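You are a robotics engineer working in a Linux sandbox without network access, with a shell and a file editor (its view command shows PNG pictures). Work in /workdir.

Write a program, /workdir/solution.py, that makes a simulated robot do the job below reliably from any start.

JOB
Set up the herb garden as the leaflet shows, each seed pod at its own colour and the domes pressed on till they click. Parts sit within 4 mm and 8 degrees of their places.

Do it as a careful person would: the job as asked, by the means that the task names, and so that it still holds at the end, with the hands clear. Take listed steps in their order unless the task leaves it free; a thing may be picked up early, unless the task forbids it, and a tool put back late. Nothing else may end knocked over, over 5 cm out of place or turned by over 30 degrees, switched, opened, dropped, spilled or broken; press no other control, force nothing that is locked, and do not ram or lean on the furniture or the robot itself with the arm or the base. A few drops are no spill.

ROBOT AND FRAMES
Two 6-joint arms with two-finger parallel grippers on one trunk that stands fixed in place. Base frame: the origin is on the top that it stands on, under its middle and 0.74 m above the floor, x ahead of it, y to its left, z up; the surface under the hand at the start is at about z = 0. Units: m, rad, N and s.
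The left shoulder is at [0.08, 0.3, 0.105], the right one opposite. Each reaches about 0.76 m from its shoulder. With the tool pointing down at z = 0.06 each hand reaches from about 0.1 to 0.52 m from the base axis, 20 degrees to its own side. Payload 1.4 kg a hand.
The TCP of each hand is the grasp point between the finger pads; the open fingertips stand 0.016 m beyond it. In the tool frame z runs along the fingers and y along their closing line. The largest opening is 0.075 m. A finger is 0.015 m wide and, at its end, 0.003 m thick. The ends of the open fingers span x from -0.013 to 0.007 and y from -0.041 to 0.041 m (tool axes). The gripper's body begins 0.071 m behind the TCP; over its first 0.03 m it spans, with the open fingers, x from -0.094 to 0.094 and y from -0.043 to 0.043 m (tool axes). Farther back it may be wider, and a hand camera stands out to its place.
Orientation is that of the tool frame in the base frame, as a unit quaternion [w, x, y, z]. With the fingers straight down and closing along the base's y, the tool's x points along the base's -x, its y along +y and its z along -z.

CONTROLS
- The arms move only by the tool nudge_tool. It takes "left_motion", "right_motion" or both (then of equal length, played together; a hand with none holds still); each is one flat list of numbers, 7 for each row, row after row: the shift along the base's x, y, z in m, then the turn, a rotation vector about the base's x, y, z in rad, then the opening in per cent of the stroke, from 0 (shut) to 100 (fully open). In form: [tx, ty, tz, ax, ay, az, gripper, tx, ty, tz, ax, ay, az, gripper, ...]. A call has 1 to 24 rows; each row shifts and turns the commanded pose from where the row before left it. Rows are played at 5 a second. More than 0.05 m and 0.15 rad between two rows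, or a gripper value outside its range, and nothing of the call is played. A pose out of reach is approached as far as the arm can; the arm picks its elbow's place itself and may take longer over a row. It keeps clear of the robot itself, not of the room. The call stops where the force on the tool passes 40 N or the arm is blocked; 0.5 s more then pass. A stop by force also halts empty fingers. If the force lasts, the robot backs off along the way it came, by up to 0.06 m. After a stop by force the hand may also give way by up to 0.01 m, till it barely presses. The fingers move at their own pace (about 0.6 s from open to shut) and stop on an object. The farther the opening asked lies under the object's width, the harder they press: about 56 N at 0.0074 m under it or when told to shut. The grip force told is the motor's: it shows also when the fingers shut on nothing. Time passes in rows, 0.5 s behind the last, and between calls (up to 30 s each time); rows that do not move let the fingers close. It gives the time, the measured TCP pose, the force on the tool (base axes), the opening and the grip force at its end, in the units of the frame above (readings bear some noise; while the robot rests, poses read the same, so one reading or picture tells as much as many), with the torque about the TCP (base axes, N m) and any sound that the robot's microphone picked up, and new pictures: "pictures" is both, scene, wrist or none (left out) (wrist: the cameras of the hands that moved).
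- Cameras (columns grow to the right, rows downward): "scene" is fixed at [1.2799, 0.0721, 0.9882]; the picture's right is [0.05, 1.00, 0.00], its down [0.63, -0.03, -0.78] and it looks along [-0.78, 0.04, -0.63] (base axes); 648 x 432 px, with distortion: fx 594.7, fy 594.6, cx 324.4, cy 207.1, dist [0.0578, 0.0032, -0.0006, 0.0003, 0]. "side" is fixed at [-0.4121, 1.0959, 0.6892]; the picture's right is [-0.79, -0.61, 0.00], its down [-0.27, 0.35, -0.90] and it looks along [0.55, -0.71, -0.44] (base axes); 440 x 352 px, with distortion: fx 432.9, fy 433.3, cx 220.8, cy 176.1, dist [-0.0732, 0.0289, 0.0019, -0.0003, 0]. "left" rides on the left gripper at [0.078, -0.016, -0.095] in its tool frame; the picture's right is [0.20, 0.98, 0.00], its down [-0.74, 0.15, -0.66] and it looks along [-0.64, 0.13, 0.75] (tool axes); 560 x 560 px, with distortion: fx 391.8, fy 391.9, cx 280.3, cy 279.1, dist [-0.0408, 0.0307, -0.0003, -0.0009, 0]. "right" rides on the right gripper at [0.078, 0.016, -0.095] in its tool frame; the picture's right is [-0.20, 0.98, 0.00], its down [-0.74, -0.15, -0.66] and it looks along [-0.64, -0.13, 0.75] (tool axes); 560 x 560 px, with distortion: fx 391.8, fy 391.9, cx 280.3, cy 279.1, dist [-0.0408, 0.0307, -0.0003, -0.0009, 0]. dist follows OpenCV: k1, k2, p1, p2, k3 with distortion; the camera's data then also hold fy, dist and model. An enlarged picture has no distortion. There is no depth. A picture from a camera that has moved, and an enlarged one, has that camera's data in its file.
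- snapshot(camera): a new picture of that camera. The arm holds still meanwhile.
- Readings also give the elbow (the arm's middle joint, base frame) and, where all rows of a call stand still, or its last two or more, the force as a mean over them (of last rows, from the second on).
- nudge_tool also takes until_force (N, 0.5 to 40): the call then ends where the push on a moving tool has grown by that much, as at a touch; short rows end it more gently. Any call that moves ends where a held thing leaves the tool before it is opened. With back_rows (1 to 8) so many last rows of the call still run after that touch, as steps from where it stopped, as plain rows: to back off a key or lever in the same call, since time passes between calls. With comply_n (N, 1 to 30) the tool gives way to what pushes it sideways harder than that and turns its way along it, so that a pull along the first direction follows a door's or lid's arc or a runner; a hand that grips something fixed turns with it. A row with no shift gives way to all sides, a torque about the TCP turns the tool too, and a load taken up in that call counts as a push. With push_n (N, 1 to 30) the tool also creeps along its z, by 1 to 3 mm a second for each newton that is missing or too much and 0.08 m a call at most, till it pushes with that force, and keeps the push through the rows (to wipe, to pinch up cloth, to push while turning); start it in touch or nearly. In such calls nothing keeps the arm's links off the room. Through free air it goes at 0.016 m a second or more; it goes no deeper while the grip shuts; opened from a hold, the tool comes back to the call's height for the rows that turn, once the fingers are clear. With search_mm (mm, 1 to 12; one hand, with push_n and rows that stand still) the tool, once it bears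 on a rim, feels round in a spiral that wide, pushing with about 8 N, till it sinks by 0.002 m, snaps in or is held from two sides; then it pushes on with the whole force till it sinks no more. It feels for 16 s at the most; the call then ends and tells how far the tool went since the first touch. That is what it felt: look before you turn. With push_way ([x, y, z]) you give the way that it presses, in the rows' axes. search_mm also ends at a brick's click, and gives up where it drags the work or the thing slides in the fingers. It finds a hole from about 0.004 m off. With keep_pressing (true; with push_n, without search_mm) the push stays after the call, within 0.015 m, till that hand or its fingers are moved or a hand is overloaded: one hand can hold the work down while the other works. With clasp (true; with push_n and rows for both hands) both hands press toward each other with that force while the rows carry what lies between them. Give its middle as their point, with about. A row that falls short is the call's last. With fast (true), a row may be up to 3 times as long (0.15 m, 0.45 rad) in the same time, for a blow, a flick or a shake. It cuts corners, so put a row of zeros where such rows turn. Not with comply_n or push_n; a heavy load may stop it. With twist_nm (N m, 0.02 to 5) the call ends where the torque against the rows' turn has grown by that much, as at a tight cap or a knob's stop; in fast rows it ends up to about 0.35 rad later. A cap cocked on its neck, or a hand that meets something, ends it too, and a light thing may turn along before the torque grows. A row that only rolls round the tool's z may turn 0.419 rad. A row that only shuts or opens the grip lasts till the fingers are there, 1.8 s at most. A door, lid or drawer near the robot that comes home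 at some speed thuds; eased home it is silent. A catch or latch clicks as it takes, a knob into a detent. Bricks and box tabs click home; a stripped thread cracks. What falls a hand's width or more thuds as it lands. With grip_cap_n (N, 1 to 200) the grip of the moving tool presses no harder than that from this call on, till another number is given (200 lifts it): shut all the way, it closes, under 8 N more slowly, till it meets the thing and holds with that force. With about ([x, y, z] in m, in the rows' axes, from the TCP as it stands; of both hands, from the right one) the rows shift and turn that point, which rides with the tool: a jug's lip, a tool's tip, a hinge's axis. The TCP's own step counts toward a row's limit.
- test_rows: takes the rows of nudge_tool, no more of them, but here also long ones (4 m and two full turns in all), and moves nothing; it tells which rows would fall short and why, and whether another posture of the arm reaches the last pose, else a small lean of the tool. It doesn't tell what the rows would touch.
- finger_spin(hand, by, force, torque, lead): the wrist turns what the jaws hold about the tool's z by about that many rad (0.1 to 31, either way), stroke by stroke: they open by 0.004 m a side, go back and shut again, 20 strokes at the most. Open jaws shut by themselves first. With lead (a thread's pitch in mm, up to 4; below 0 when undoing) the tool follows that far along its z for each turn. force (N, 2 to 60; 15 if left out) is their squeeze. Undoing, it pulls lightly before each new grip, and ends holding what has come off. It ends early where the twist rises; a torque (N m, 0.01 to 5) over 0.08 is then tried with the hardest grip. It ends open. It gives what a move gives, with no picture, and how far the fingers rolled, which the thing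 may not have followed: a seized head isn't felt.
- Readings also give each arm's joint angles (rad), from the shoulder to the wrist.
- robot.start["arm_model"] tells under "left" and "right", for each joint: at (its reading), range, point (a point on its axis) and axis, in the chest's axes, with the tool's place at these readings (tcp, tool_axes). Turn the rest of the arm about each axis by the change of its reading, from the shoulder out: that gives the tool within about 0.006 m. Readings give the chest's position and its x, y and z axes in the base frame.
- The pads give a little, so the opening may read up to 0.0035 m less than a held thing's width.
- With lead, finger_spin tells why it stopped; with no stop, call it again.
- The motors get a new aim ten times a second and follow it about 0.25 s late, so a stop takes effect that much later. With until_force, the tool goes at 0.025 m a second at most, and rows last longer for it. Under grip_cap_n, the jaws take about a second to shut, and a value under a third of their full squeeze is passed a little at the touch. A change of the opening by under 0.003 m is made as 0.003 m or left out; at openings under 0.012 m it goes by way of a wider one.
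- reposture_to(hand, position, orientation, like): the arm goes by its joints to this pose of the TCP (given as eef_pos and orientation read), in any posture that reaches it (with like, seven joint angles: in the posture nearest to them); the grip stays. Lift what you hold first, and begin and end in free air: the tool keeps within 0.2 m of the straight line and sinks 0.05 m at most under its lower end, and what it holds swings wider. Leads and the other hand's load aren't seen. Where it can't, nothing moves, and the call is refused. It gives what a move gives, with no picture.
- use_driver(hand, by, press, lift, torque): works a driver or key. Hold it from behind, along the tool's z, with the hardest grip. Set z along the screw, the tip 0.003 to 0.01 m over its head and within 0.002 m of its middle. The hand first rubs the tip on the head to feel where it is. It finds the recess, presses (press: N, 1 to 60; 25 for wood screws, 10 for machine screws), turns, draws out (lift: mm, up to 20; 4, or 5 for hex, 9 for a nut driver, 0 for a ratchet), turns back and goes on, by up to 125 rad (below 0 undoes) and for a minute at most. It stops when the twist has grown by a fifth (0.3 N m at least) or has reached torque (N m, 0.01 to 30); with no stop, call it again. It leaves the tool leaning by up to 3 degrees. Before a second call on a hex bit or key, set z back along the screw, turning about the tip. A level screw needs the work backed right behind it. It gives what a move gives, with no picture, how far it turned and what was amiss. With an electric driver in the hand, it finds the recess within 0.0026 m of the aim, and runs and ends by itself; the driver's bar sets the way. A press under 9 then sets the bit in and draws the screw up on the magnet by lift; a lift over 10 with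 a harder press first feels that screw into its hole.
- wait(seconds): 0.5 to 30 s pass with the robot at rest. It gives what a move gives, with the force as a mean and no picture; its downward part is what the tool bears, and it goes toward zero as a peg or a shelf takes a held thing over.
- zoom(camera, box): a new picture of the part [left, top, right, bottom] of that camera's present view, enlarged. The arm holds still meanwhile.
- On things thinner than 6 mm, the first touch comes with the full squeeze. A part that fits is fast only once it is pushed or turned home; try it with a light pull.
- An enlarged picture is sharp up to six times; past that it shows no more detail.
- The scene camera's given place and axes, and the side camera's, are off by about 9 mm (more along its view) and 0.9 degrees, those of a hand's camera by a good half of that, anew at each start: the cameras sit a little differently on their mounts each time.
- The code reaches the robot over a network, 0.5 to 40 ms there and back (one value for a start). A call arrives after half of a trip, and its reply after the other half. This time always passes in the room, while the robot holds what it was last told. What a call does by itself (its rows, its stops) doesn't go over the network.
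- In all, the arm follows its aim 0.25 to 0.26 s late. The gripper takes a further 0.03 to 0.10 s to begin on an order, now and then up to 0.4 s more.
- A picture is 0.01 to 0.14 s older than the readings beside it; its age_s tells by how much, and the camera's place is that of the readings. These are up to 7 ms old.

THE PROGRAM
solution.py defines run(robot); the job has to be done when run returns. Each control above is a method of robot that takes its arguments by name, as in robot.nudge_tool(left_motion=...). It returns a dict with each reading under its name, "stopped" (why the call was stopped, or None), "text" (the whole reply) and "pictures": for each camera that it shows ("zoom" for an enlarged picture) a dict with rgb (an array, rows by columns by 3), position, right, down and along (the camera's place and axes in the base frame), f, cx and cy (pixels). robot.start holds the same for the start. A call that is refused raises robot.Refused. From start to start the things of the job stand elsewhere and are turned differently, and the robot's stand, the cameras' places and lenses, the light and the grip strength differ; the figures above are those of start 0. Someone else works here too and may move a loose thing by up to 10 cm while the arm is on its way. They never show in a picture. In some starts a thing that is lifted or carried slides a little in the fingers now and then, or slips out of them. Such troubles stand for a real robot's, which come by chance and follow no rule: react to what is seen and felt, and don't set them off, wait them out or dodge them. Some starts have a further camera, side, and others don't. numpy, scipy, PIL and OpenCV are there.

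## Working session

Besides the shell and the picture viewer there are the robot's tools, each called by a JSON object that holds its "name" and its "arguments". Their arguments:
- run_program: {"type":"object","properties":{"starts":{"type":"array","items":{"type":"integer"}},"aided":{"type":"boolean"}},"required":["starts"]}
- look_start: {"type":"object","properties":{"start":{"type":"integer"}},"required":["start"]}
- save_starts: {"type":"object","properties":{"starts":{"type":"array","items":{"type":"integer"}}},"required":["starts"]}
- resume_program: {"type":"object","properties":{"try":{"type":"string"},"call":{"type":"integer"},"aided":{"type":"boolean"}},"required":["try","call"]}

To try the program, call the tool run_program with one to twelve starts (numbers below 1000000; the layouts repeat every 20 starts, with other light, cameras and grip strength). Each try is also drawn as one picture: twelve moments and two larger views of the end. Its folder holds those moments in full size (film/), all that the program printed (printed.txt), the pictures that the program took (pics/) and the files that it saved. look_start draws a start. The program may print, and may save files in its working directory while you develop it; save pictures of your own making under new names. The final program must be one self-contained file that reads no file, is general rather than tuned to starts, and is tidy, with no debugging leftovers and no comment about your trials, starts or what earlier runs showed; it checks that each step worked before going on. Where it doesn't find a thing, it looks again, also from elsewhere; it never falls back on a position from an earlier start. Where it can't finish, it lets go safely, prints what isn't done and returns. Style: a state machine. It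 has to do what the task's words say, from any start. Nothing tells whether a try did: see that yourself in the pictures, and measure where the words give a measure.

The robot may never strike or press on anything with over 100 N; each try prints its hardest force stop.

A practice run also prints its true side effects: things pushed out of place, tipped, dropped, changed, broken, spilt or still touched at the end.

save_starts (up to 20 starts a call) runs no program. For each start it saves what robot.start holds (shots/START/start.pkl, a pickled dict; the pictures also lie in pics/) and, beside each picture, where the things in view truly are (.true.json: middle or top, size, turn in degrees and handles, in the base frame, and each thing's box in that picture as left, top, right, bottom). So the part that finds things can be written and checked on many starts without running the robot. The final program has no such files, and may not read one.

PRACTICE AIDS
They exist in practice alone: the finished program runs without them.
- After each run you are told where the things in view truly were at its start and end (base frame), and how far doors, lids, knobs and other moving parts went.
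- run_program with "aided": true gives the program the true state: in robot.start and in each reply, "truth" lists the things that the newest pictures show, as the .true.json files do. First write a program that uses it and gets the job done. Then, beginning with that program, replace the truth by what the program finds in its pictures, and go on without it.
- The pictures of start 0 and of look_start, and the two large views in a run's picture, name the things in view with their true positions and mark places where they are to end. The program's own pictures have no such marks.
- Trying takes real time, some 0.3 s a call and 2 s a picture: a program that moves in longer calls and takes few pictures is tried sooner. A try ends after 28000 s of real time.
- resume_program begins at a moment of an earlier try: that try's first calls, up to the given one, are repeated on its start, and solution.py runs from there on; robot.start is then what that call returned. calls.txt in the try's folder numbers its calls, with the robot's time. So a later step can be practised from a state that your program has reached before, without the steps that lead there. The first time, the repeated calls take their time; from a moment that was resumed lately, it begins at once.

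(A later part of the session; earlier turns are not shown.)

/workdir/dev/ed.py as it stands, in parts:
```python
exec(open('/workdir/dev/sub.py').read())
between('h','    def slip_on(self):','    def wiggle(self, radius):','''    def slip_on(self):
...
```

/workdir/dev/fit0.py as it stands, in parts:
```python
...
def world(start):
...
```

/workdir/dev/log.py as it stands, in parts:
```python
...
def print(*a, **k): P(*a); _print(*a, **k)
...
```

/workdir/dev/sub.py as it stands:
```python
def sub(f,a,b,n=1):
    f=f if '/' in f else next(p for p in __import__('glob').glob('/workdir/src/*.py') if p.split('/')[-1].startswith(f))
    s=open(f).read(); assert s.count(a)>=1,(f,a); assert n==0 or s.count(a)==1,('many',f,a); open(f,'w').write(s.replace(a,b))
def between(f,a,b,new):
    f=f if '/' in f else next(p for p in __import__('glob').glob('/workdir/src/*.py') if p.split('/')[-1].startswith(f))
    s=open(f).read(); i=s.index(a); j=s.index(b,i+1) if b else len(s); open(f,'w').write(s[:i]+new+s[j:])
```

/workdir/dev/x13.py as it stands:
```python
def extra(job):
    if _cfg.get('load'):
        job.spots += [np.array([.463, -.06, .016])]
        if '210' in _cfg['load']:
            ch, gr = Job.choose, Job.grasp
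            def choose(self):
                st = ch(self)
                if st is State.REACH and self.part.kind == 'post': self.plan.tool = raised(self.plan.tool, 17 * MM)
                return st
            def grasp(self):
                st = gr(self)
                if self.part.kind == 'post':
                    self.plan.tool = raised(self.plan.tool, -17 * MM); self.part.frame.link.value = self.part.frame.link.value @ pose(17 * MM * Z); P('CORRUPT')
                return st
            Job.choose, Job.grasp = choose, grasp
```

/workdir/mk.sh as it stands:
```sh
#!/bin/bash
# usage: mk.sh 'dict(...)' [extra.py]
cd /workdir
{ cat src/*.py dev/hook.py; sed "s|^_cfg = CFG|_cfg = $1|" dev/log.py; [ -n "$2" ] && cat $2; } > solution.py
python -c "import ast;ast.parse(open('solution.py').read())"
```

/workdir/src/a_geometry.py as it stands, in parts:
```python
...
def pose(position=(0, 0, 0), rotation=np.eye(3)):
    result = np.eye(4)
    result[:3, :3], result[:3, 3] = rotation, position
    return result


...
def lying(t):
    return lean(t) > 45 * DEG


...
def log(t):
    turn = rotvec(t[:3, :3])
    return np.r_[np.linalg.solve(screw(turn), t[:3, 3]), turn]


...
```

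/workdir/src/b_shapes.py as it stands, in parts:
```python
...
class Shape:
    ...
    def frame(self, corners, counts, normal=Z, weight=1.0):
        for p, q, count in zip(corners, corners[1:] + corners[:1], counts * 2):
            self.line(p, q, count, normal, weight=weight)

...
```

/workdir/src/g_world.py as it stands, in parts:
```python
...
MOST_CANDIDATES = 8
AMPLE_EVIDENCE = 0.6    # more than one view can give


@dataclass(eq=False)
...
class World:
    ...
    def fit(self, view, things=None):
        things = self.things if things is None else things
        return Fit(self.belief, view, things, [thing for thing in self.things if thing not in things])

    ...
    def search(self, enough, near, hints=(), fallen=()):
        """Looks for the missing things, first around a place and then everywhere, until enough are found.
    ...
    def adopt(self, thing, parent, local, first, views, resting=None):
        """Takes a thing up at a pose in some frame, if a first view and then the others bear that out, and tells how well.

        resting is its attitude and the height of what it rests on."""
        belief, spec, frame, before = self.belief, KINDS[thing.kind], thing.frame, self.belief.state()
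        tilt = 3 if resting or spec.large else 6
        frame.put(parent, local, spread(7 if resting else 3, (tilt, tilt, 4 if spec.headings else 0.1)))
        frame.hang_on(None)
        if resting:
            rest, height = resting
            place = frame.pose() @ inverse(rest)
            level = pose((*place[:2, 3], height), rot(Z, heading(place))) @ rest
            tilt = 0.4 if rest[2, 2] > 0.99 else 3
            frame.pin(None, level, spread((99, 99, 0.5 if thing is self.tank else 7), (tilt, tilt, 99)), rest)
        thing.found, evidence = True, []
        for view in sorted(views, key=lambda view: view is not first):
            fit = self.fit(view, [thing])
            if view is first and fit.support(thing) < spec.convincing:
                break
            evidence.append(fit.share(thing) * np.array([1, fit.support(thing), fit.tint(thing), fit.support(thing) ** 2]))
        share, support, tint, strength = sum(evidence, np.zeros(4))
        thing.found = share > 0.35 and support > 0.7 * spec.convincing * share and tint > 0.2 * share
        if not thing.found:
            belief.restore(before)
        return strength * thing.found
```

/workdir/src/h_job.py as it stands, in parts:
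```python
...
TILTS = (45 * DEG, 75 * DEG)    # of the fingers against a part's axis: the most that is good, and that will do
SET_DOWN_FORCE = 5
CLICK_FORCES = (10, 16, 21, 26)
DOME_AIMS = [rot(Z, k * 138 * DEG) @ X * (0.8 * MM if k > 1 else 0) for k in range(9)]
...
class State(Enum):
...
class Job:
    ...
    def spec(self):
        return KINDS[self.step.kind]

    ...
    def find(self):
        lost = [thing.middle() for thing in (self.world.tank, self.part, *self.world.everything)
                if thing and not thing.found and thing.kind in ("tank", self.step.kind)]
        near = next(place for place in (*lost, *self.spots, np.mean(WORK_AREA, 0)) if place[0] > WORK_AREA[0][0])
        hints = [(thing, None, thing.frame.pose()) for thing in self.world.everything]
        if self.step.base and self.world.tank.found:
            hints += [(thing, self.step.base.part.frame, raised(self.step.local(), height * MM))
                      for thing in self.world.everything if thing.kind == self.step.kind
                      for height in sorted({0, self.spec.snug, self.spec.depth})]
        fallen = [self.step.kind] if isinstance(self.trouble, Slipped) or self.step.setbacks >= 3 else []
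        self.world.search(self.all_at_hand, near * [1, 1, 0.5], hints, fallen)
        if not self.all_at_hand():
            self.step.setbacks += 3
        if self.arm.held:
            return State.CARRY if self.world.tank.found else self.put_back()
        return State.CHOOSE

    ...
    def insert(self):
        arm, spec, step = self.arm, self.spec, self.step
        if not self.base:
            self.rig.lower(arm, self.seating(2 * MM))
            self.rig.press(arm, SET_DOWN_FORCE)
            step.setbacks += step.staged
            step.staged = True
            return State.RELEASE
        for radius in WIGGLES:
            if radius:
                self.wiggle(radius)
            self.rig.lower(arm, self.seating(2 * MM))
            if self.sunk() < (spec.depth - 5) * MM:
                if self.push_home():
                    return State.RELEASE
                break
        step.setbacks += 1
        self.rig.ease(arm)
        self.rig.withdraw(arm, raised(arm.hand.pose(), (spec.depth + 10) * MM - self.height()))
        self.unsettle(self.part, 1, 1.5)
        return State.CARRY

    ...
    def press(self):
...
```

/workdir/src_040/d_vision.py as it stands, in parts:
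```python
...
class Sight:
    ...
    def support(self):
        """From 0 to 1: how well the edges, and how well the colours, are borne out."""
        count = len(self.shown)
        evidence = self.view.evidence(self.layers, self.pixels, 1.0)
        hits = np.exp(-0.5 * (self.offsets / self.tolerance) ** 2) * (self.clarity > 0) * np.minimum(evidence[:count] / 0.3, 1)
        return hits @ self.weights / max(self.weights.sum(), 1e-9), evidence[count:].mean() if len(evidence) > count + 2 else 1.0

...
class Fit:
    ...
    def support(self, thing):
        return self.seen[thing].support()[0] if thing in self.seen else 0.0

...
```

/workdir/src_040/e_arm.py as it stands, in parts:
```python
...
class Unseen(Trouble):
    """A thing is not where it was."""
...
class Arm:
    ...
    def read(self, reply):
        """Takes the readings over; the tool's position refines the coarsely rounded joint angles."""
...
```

```bash
cd /workdir; awk '/lamp$/{exit} {print}' runs/044_start215/log.txt | grep -v "^settle" | cut -c1-150 | tail -n +8 | head -100
```

```text
adopt post scan [541. -33. 22. -74. 60. 79.]
adopt post scan [512. 110. 32. 62. 79. -57.]
@723 !post:16/10 hand [ 110. -511.3 202.1 -72.5 74.6 103.3]
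@725 yellow:82/5c0 pink:91/5 gauge:71/5 pot:45/3 pot:43/5 pot:40/6 tank:56/6 deck:56/3 dome:57/4 dome:49/7 dome:66/7
@729
adopt post scan [200. -47. 20. -4. 90. -0.]
adopt post scan [ 344. -38. 23. 125. 0. -124.]
adopt post scan [ 344. -37. 24. 126. 1. -123.]
adopt post scan [344. -44. 17. 67. -71. -61.]
@732 post:75/10 hand [ -11.4 5.3 197. 117.1 -11.1 -129.8]
CHOOSE n=732 t=1231
plan left STAGE cost 8.6 tilt 6 az 2>-90 (0, 0, 115) from [200. -45. 22.]
REACH n=732 t=1231 post
@734 post:89/6 hand [ 0. -1.5 39.5 -0.5 -0.2 -0.2]
@736 post:78/6 hand [-1.5 1.1 1.8 -0.3 0.3 0.1]
GRASP n=736 t=1240 post
#738 grip_c=25 F [-2 2 1] w 23.8 g 21 z 37.3
@739 post:94/5 hand [-1.4 -0.1 1. -1.2 0.8 0.2]
@741 post:94/5 hand [-1.4 -0.1 0.8 -1.6 0.8 0.1]
CARRY n=741 t=1245 post
ALIGN n=745 t=1257 post
@746 post:87/5 hand [-1.2 -0.3 0.9 -1.8 0.3 -0.1] seat [ 1.3 -1.5 21.3 0.6 0.4 0.3]
INSERT n=746 t=1257 post
#747 until_=12 F [1 0 2] w 23.4 g 26 z 144.0
#748 push_n=5 F [0 1 4] w 23.4 g 26 z 142.8
RELEASE n=748 t=1262 post
#749 !! left hand out of reach, approached as far as the arm can: row 1 (row 1: the arm can't take that pose from this posture; short by 0.0 m and 0.0
CHECK n=751 t=1266 post
@752 post:33/6 hand [-5.3 -0.9 50.2 -1.8 3.4 -0.6] seat [-10.3 -0.6 -0.9 -1. 0. 0.1]
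CHOOSE n=752 t=1266
plan right STAGE cost 3.3 tilt 1 az 90>-60 (0, 0, 90) from [ 232. -241. 15.]
REACH n=752 t=1266 post
@760 post:54/8 hand [ 9.5 -4.7 39.4 1.8 -5.5 -1.6]
@763 post:51/7 hand [-26.5 6.7 41.4 4.7 11.5 5.5]
@765 post:48/8 hand [11.3 0.6 41. 1.6 -3.9 -3.4]
@767 post:35/8 hand [-0.2 0.3 40.9 -0. -0.1 0.6]
@769 post:38/8 hand [ 0.2 -0.2 -2. 0.9 -0.6 -0.4]
GRASP n=769 t=1304 post
#771 grip_c=25 F [0 0 0] w 0.0 g 41 z 114.5
@772 post:57/3 hand [ 0. -0.5 -2. 0.7 -1. -0.5]
RECOVER n=772 t=1308 post !! Blocked []
FIND n=775 t=1313 post
@778 purple:71/2c4 yellow:87/5c0 pink:90/5 gauge:66/5 pot:46/4 pot:44/5 pot:39/6 tank:55/6 deck:58/3 dome:58/4 dome:53/7 dome:65/7 !post:23/9
adopt post scan [533. 113. 24. 66. 75. -60.]
adopt post scan [480. 100. 24. 61. 78. -58.]
@780 !post:17/8 hand [ -23.7 -16.4 232.2 108.8 -24.9 -125.2]
@782 purple:67/2c4 yellow:86/5c0 pink:89/5 gauge:74/5 pot:46/4 pot:44/5 pot:40/6 tank:56/6 deck:60/3 dome:59/5 dome:51/7 dome:66/7
adopt post scan [497. 104. 25. 60. 76. -58.]
@784 post:53/10 hand [-91.1 -54.8 234.5 -41.4 88.3 49.9]
CHOOSE n=784 t=1342
plan right STAGE cost 5.8 tilt 47 az -68>30 (0, 0, 58) from [507. 95. 49.]
REACH n=784 t=1342 post
@786 post:52/10 hand [-15.3 9.1 57.5 -5.7 3.4 4.8]
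CHOOSE n=786 t=1356
plan left STAGE cost 3.3 tilt 50 az 75>-60 (0, 0, 90) from [544. -34. -7.]
REACH n=786 t=1356 post
@792 post:50/7 hand [-10.4 -11. 47.1 -5. -0.7 -2.2]
RECOVER n=794 t=1382 post !! Blocked []
FIND n=800 t=1390 post
@805 yellow:88/5c0 pink:91/5 gauge:70/5 pot:45/3 pot:45/5 pot:39/6 tank:57/6 deck:62/3 dome:57/4 dome:53/7 dome:68/7 !post:27/4
CHOOSE n=805 t=1403
plan right STAGE cost 6.7 tilt 43 az -80>30 (0, 0, 90) from [544. 101. 50.]
REACH n=805 t=1403 post
@808 post:62/6 hand [ 2.5 9.1 37.4 0.3 -0. 1.4]
@813 post:72/7 hand [-9.1 5.1 52.3 -0.7 3.4 -2.2]
RECOVER n=814 t=1425 post !! Blocked []
FIND n=819 t=1432 post
@825 yellow:89/5c0 pink:92/5 gauge:73/5 pot:46/3 pot:45/5 pot:40/6 tank:55/6 deck:62/2 dome:59/3 dome:53/7 dome:70/7 !post:19/6
adopt post scan [ 236. -299. 24. -70. 69. 68.]
adopt post scan [ 237. -154. 24. 70. 68. -68.]
@829 post:86/10 hand [ 232.1 187.6 128.5 -3.4 21.5 -127.5]
CHOOSE n=829 t=1462
plan right STAGE cost 7.4 tilt 20 az 89>30 (0, 0, 115) from [ 236. -298. 24.]
REACH n=829 t=1462 post
@834 post:96/6 hand [ 1.9 -3.2 40.8 0.3 -0.5 -0.2]
@836 post:91/6 hand [-0.3 -0.8 41.8 -0.1 0.3 0.1]
@838 post:90/6 hand [ 0.5 -2.2 0.9 -0.1 0.3 -0. ]
@840 post:88/6 hand [1.4 0.4 0.9 0.1 0. 0. ]
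GRASP n=840 t=1496 post
#842 grip_c=25 F [1 2 1] w 23.6 g 21 z 32.0
@843 post:96/5 hand [ 1.5 -0.1 0.8 0.1 0.1 -0.2]
@845 post:98/5 hand [ 1.4 -0.2 0.9 -0. -0.2 -0.3]
CARRY n=845 t=1501 post
ALIGN n=849 t=1512 post
@850 post:86/5 hand [ 1.4 -0.4 0.9 -0.4 -0.5 -0.4] seat [ 1.1 -3.2 21.4 -0.4 -0.3 -0.1]
INSERT n=850 t=1512 post
#851 until_=12 F [ 0 -1 2] w 23.6 g 21 z 152.1
#852 push_n=5 F [ 0 -1 6] w 23.6 g 21 z 148.0
RELEASE n=852 t=1517 post
CHECK n=856 t=1523 post
@857 post:79/6 hand [-12.6 -2.3 45.5 -0.7 0.1 -0.4] seat [11.2 -1.6 0.1 0.4 -0.3 -0. ]
CHOOSE n=857 t=1523
FINISH n=857 t=1523 post
```

```bash
cd /workdir; python - <<'E'
import json, numpy as np, cv2, glob, re, collections
np.set_printoptions(precision=2, suppress=True, linewidth=200)
for l in open('runs/044_start215/mot.txt'):
    d=json.loads(l)
    if 745<=d['n']<=751 or 849<=d['n']<=856:
        print(d['n'], d['by'][:18].ljust(18), 'q', np.degrees(d['q']).round(1), 'c-q', np.degrees(np.array(d['c'][-1])-d['q']).round(1), 'F', np.round(d['F']))
ims=[cv2.imread(f'/workdir/runs/044_start215/o{n:04d}.jpg') for n in (746,752,760,786,850,857)]
cv2.imwrite('/workdir/pics/a.png', cv2.resize(np.vstack([np.hstack(ims[:3]),np.hstack(ims[3:])]),None,fx=.8,fy=.8))
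S=collections.defaultdict(list)
for f in sorted(glob.glob('runs/0[34]*/log.txt')):
    if f[5:8] not in ('031','034','035','039','040','042','043'): continue
    t=open(f).read()
    for m in re.finditer(r'^REACH n=\d+ t=\d+ (.*)\n(?:#.*\n)*@\d+ (\S+?):(\d+)/',t,re.M): S['R '+m[1].split()[-1]].append(int(m[3]))
    for m in re.finditer(r'^CHECK n=\d+ t=\d+ (post|lamp)\n(?:#.*\n)*@\d+ (post|lamp):(\d+)/',t,re.M): S['C '+m[1]].append(int(m[3]))
for k,v in S.items(): print(k,len(v),sorted(v)[:10],int(np.median(v)))
E
cat dev/sv2.py
```

```text
745 play follow        q [ 63.2  18.8 116.  -40.8  62.   -2.1] c-q [ 0.2  0.9  0.5 -0.6  0.2  0.2] F [-1. -1.  2.]
747 play follow        q [ 63.8  21.1 118.  -44.6  62.5  -2.8] c-q [ 0.2  0.9 -0.1  0.   0.1 -0.5] F [1. 0. 2.]
748 play press         q [ 63.9  23.4 119.2 -51.8  62.4  -2.8] c-q [ 0.  -1.3 -1.2  7.3  0.3 -0.5] F [-0.  1.  4.]
749 play open_to       q [ 63.8  23.3 119.1 -51.9  62.4  -2.8] c-q [ 0.1  0.1  0.1  0.1 -0.   0. ] F [1. 0. 1.]
750 play follow        q [ 61.2  20.2 130.7 -61.1  59.8  -2.7] c-q [-0.6 -4.1 -2.   6.  -0.7 -0.2] F [ 1. -5. -1.]
751 play follow        q [ 60.9  17.  129.  -55.   59.6  -2.9] c-q [-0.3 -0.9 -1.3  0.7 -0.5 -0.4] F [ 0. -1. -4.]
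849 play follow        q [ 31.1  -3.1 124.8 -12.9  89.9  -0.8] c-q [-0.3  0.8  0.6 -0.4 -0.2 -0.3] F [-0. -0.  2.]
851 play follow        q [ 31.6  -1.4 127.5 -16.6  90.4  -0.4] c-q [ 0.1  0.7  0.8 -0.8 -0.1  0.5] F [ 0. -1.  2.]
852 play press         q [ 31.5   0.  130.2 -24.2  90.3  -0.4] c-q [ 0.1 -0.7 -1.9  6.8  0.   0.5] F [ 0. -1.  6.]
853 play ease          q [ 31.6   0.  130.1 -24.1  90.4  -0.4] c-q [-0.1  0.   0.1 -0.1 -0.1  0. ] F [-2. -1.  1.]
854 play open_to       q [ 31.6  -0.  130.1 -22.3  90.4  -0.2] c-q [ 0.   0.  -0.  -1.8 -0.  -0.2] F [-2. -2. -0.]
855 play follow        q [ 32.   -9.7 135.9 -15.9  90.9   0.4] c-q [ 0.2 -1.1  0.4 -1.8  0.2 -0. ] F [3. 1. 0.]
856 play follow        q [ 31.6  -9.9 136.  -17.8  90.4   0.2] c-q [-0.  -0.9 -0.7 -0.7 -0.1 -0.7] F [ 0.  1. -2.]
R pump 31 [13, 67, 67, 69, 71, 72, 75, 75, 76, 77] 79
R deck 31 [76, 78, 79, 79, 79, 79, 79, 80, 80, 80] 81
R gauge 30 [81, 81, 82, 82, 82, 82, 82, 82, 82, 83] 85
R pot 119 [61, 63, 63, 63, 64, 64, 64, 64, 65, 65] 71
R pod 120 [79, 82, 82, 82, 83, 84, 85, 85, 85, 86] 90
R dome 148 [1, 47, 60, 63, 67, 69, 69, 71, 72, 72] 88
R post 60 [6, 51, 54, 54, 56, 58, 60, 60, 61, 63] 75
R lamp 59 [85, 86, 86, 86, 87, 87, 88, 89, 89, 89] 92
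C post 29 [35, 61, 64, 64, 65, 69, 70, 73, 74, 76] 77
C lamp 83 [70, 78, 80, 81, 81, 82, 82, 83, 83, 83] 93
exec(open('/workdir/dev/sv.py').read().split("if __name__")[0])
for run in sys.argv[1:]:
    w,views=survey_views(run); t0=time.time(); ev={}
    for kind in KINDS: ev.update(w.discover(kind,views))
    odd=[f"{t.kind}{xyzh(t.frame.pose())}" for t in w.things if not KINDS[t.kind].large and min(abs(t.frame.pose()[0,3]-x) for x in {'dome':(.235,),'pot':(.385,)}.get(t.kind,(.309,) if 'pod' in t.kind else (.463,)))>.018]
    print(run,'%.0fs'%(time.time()-t0),len(w.things),'missing',[t.kind for t in w.everything if not t.found],'odd',odd,'post',[xyzh(t.frame.pose()) for t in w.things if t.kind=='post'],' '.join('%s:%.2f'%(t.kind[:4],e) for t,e in ev.items()),flush=True)
```

View /workdir/pics/a.png

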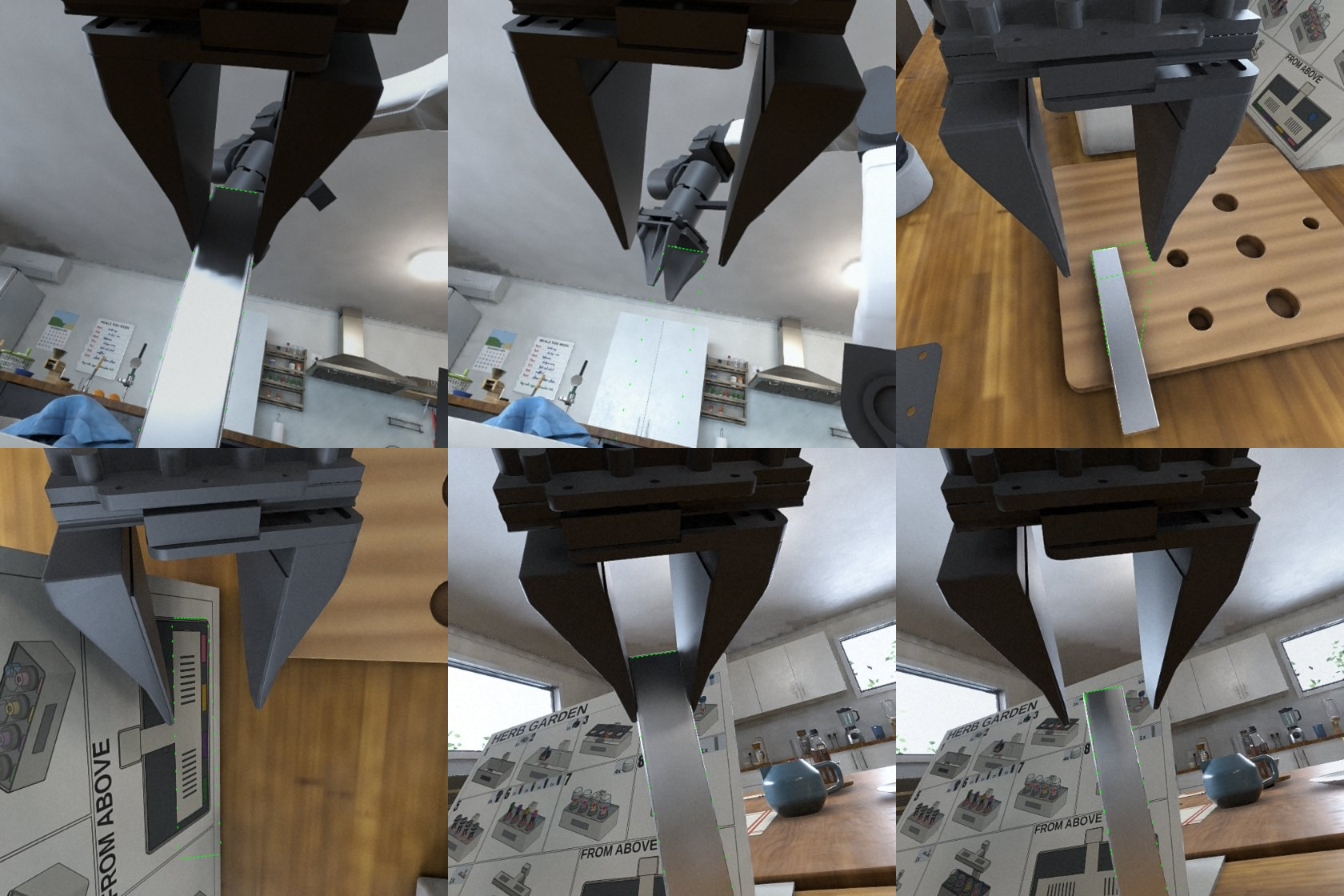

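```bash
cd /workdir; python - <<'E'
import re,glob
v=[]
for f in sorted(glob.glob('runs/0[34]*/log.txt')):
    t=open(f).read()
    for m in re.finditer(r'^INSERT n=\d+ t=\d+ dome\n(?:[#s@].*\n)*RELEASE.*\n(?:#.*\n)*CHECK n=\d+ t=\d+ dome\n(?:#.*\n)*@\d+ (\S+)',t,re.M): v.append(m[1])
print(v)
exec(open('/workdir/dev/sub.py').read())
sub('h','''            self.rig.press(arm, SET_DOWN_FORCE)
''','''            self.rig.press(arm, SET_DOWN_FORCE * max(-arm.hand.pose()[2, 2], 0.3))
''')
sub('h','''SET_DOWN_FORCE = 5
''','''SET_DOWN_FORCE = 5         # with the fingers pointing down; a level wrist yields sooner and gets less
''')
sub('h','''        if not self.base:
            return State.CHOOSE
        doubtful''','''        if not self.base:
            if support < 0.8 * self.spec.convincing:
                raise Unseen(part)
            return State.CHOOSE
        doubtful''')
sub('h','''        fallen = [self.step.kind] if isinstance(self.trouble, Slipped) or self.step.setbacks >= 3 else []
        self.world.search(self.all_at_hand, near * [1, 1, 0.5], hints, fallen)
''','''        may_lie = isinstance(self.trouble, Slipped) or self.step.staged or self.step.setbacks >= 3
        self.world.search(self.all_at_hand, near * [1, 1, 0.5], hints, [self.step.kind] if may_lie else [])
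''')
sub('g','''        thing.found, evidence = True, []
''','''        thing.found, evidence = True, []
        convincing = spec.convincing + (STRAIGHT_EDGES if spec.rod and lying(frame.pose()) else 0)
''')
sub('g','''            if view is first and fit.support(thing) < spec.convincing:''','''            if view is first and fit.support(thing) < convincing:''')
sub('g','''AMPLE_EVIDENCE = 0.6    # more than one view can give
''','''AMPLE_EVIDENCE = 0.6    # more than one view can give
STRAIGHT_EDGES = 0.17   # the further support that a lying rod needs, since many things on a table look like one
''')
E
./mk.sh "dict(draw=1,save=('CHOOSE',),load={1165:'/workdir/runs/040_start215/j0712_CHOOSE.pkl'})" dev/x13.py
```

```text
['dome:70/10', 'dome:93/10', 'dome:94/10', 'dome:88/10', 'dome:89/10', 'dome:90/10', 'dome:94/10', 'dome:90/10', 'dome:93/10', 'dome:72/10', 'dome:91/10', 'dome:72/10']
```

{"name": "resume_program", "arguments": {"try": "040_start215", "call": 712}}

```text
start 215: the program ran to its end; ended at 1479 s after 189 calls; force stops 0; side effects: none; picture: runs/045_start215/film.png
truly, at the start (base frame, m): herb garden tank middle [0.312, 0.158, 0.053], turned -89.0 degrees; water pump middle [0.463, -0.06, 0.043], turned -90.0 degrees; growing deck middle [0.324, 0.385, 0.03], turned 0.0 degrees; water gauge middle [0.463, -0.15, 0.039], turned -90.0 degrees; net pot middle [0.385, -0.042, 0.033], turned -90.0 degrees; basil seed pod middle [0.309, -0.166, 0.036], turned -90.0 degrees; net pot middle [0.385, -0.104, 0.033], turned -90.0 degrees; thyme seed pod middle [0.309, -0.042, 0.036], turned -90.0 degrees; net pot middle [0.385, -0.166, 0.033], turned -90.0 degrees; dill seed pod middle [0.309, -0.228, 0.036], turned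 -90.0 degrees; net pot middle [0.385, -0.228, 0.033], turned -90.0 degrees; chive seed pod middle [0.309, -0.104, 0.036], turned -90.0 degrees; lamp post middle [0.463, -0.228, 0.077], turned -90.0 degrees; grow lamp middle [0.324, 0.519, 0.033], turned -180.0 degrees; pod dome middle [0.235, -0.042, 0.037], turned -90.0 degrees; pod dome middle [0.235, -0.104, 0.037], turned -90.0 degrees
truly, at the end (base frame, m): herb garden tank middle [0.312, 0.158, 0.053], turned -89.0 degrees; growing deck middle [0.299, 0.157, 0.08], turned -89.0 degrees; water gauge middle [0.33, 0.072, 0.057], turned -120.0 degrees; net pot middle [0.281, 0.252, 0.059], turned -87.0 degrees; basil seed pod middle [0.281, 0.251, 0.066], turned -45.0 degrees; net pot middle [0.283, 0.19, 0.059], turned -72.0 degrees; thyme seed pod middle [0.282, 0.19, 0.066], turned -60.0 degrees; net pot middle [0.283, 0.124, 0.059], turned -70.0 degrees; dill seed pod middle [0.282, 0.125, 0.066], turned -40.0 degrees; lamp post middle [0.368, 0.159, 0.138], turned 91.0 degrees; grow lamp middle [0.318, 0.158, 0.197], turned -89.0 degrees; pod dome middle [0.281, 0.252, 0.097], turned -59.0 degrees; pod dome middle [0.283, 0.19, 0.097], turned -88.0 degrees; pod dome middle [0.283, 0.124, 0.097], turned -75.0 degrees; pod dome middle [0.284, 0.06, 0.097], turned 31.0 degrees; herb garden left board middle [0.324, 0.457, 0.008], turned -90.0 degrees
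The herb garden is set up.
```

```bash
cd /workdir; awk '/lamp$/{exit} {print}' runs/045_start215/log.txt | grep -v "^settle" | cut -c1-130 | tail -n +4 | head -90
```

```text
@714 post:49/8 hand [14.1 -3. 39.1 -0.9 -6.9 1.4] seat [-29.3 -5.1 10.2 22.8 -5.2 54.2]
@716 post:39/8 hand [-1. 0.2 40.7 -0.7 -0.4 -0.5] seat [-28.4 -4.5 11.2 23.1 -5.5 54.5]
@718 post:59/8 hand [11.7 -1.6 1.6 -1.6 -6. -2.3] seat [-29.6 -4. 10.1 27.8 -10.8 55.9]
@720 post:52/8 hand [12.3 -4.6 1.1 -4.4 -5. -4.8]
@724 !post:22/8 hand [-0.7 -0.1 -1.9 0.1 0.3 -0.2]
RECOVER n=724 t=1185 post !! Unseen ['post']
FIND n=726 t=1189 post
@732 green:61/3c17 purple:72/5c3 yellow:82/5c0 pink:81/5 pot:36/5 pot:45/6 pot:46/4 tank:59/4 deck:55/3 dome:50/7 dome:58/7 dome:5
adopt post scan [ 345. -37. 20. 127. 6. -127.]
@736 post:87/10 hand [ 360.1 -377.7 81.6 84.6 37.4 -132.3]
CHOOSE n=736 t=1216
plan right STAGE cost 7.7 tilt 10 az 3>-0 (0, 0, 115) from [199. -45. 22.]
REACH n=736 t=1216 post
@738 post:95/6 hand [ 2.5 -1.7 38.6 0.7 0.1 0. ]
@740 post:89/6 hand [-1.7 1.8 0.6 -0.2 -0.1 0.2]
@742 post:91/6 hand [-0.2 0.6 0.8 0.4 0.1 -0.2]
GRASP n=742 t=1228 post
#744 grip_c=25 F [2 2 1] w 23.6 g 21 z 36.8
@745 post:99/5 hand [-0.1 0.2 0.8 0.7 0.2 -0. ]
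@747 post:98/5 hand [-0.1 0.2 0.8 1.2 0. 0.1]
CARRY n=747 t=1233 post
ALIGN n=750 t=1243 post
@751 post:93/5 hand [0.2 0.3 0.8 1.3 0.6 0.1] seat [ 3.2 1. 17.7 0.6 -1.2 -0.3]
@754 post:90/5 hand [0.2 0.3 0.7 1.3 0.8 0.2] seat [ 0.4 1.8 23.5 0. -0.1 -0.2]
INSERT n=754 t=1247 post
#755 until_=12 F [0 1 2] w 23.6 g 21 z 146.5
#756 push_n=1.5 F [-1 0 5] w 23.6 g 21 z 143.0
RELEASE n=756 t=1252 post
CHECK n=760 t=1257 post
@761 post:85/6 hand [-8.1 1.6 47.8 1.5 1.2 0.3] seat [-6.4 -5.6 -0.1 -0.3 -0. -0. ]
CHOOSE n=761 t=1257
plan right STAGE cost 2.9 tilt 25 az -0>60 (0, 0, 90) from [469. -54. 16.]
REACH n=761 t=1257 post
@765 post:73/8 hand [ 0.5 -2.5 40.1 -0. -1.3 -0.1]
@767 post:76/8 hand [ 0.5 -0.9 41.4 0.1 0.6 -0.7]
@769 post:74/8 hand [-1.9 0.6 -3.8 -0.2 0.2 0.3]
@773 post:75/8 hand [-0.4 -0.2 1.8 0.4 0.2 -0.1]
GRASP n=773 t=1278 post
#775 grip_c=25 F [2 2 1] w 23.6 g 20 z 126.3
@776 post:83/7 hand [-1.9 -0.5 2.7 -0.2 1. 0. ]
@779 post:87/9 hand [-2.1 -0.6 2.8 -0.4 1.6 -0.4]
CARRY n=779 t=1284 post
ALIGN n=782 t=1291 post
@783 post:77/9 hand [-2. -0.4 2.7 -0.2 1.6 -0.4] seat [ 1.5 1.6 24.2 0.3 -0. 0.2]
INSERT n=783 t=1291 post
#784 until_=12 F [0 0 4] w 23.6 g 21 z 126.7
#785 push_n=4.494820056242452 F [1 0 8] w 23.6 g 22 z 126.6
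RELEASE n=785 t=1296 post
CHECK n=788 t=1301 post
@789 post:84/8 hand [-6.6 -1.4 43.9 0.1 0.8 -0.5] seat [-4.5 0.9 0.4 -0. 0.2 -0.6]
CHOOSE n=789 t=1301
plan left cost 4.5 tilt 25 az -120>0 (0, 0, 90) from [234. -40. 16.]
REACH n=789 t=1301 post
@795 post:74/8 hand [-4.3 -3.5 37.1 -0.1 -0.7 0. ]
@797 post:77/8 hand [-0.1 1.6 41.5 0.1 -0.6 -0.2]
@799 post:79/8 hand [-1.1 -1.5 1.2 -0.4 0.4 -0.2]
GRASP n=799 t=1322 post
#801 grip_c=25 F [0 2 0] w 23.6 g 21 z 126.0
@802 post:90/6 hand [-1.2 -0.5 1.1 -0. 1. -0.1]
@804 post:86/8 hand [-2.4 -0.1 1.9 0.2 0.7 0.7]
CARRY n=804 t=1327 post
ALIGN n=808 t=1338 post
@809 tank:74/3 post:77/8 hand [-2.5 -0.2 1.9 0.1 0.6 0.6] seat [ 0. -2.5 58.2 -0.1 0.1 -0.1]
@811 tank:81/2 post:77/8 hand [-2.5 -0.3 2. 0.1 0.7 0.4] seat [ 0.7 1.7 56.6 0.2 -0.3 0.5]
@813 tank:84/3 post:83/8 hand [-2.5 -0.3 2. 0.1 0.9 0.4] seat [-0.3 -0.3 45. -0.1 0.3 -0.1]
INSERT n=813 t=1342 post
#814 until_=12 F [ 4 -2 2] w 23.6 g 22 z 177.6
@815 tank:91/3 post:89/6 hand [-2.4 -0.3 2. 0.2 1.1 0.3] seat [-0.5 -0.1 3.2 -0.1 0.4 -0.1]
#816 push_n=10 F [ 0 -1 11] w 23.6 g 22 z 172.2
@818 tank:91/3 post:84/6 hand [-0.6 -0.7 1.1 -0.5 4.1 0.6] seat [-0.7 -0.5 -1.1 -0.3 0.6 -0.1]
RELEASE n=818 t=1349 post
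CHECK n=821 t=1353 post
@822 tank:91/3 post:83/7 hand [-0.9 -1.6 40.7 -0.3 4.2 1.2] seat [-1. -0.3 -0.8 -0.2 0.9 -0.3]
CHOOSE n=822 t=1353
plan left STAGE cost 4.1 tilt 1 az 90>150 (-45, 0, 3.5) from [326. 467. 17.]
```

```bash
cd /workdir && cp -r src src_046 && cat src/*.py > solution.py && python -c "import ast;ast.parse(open('solution.py').read());print('ok')" && wc -l solution.py && grep -n -i -E "pickle|open\(|imwrite|truth|debug|start [0-9]|trial" solution.py | head -20; cat mk.sh
```

```text
ok
2417 solution.py
#!/bin/bash
# usage: mk.sh 'dict(...)' [extra.py]
cd /workdir
{ cat src/*.py dev/hook.py; sed "s|^_cfg = CFG|_cfg = $1|" dev/log.py; [ -n "$2" ] && cat $2; } > solution.py
python -c "import ast;ast.parse(open('solution.py').read())"
```

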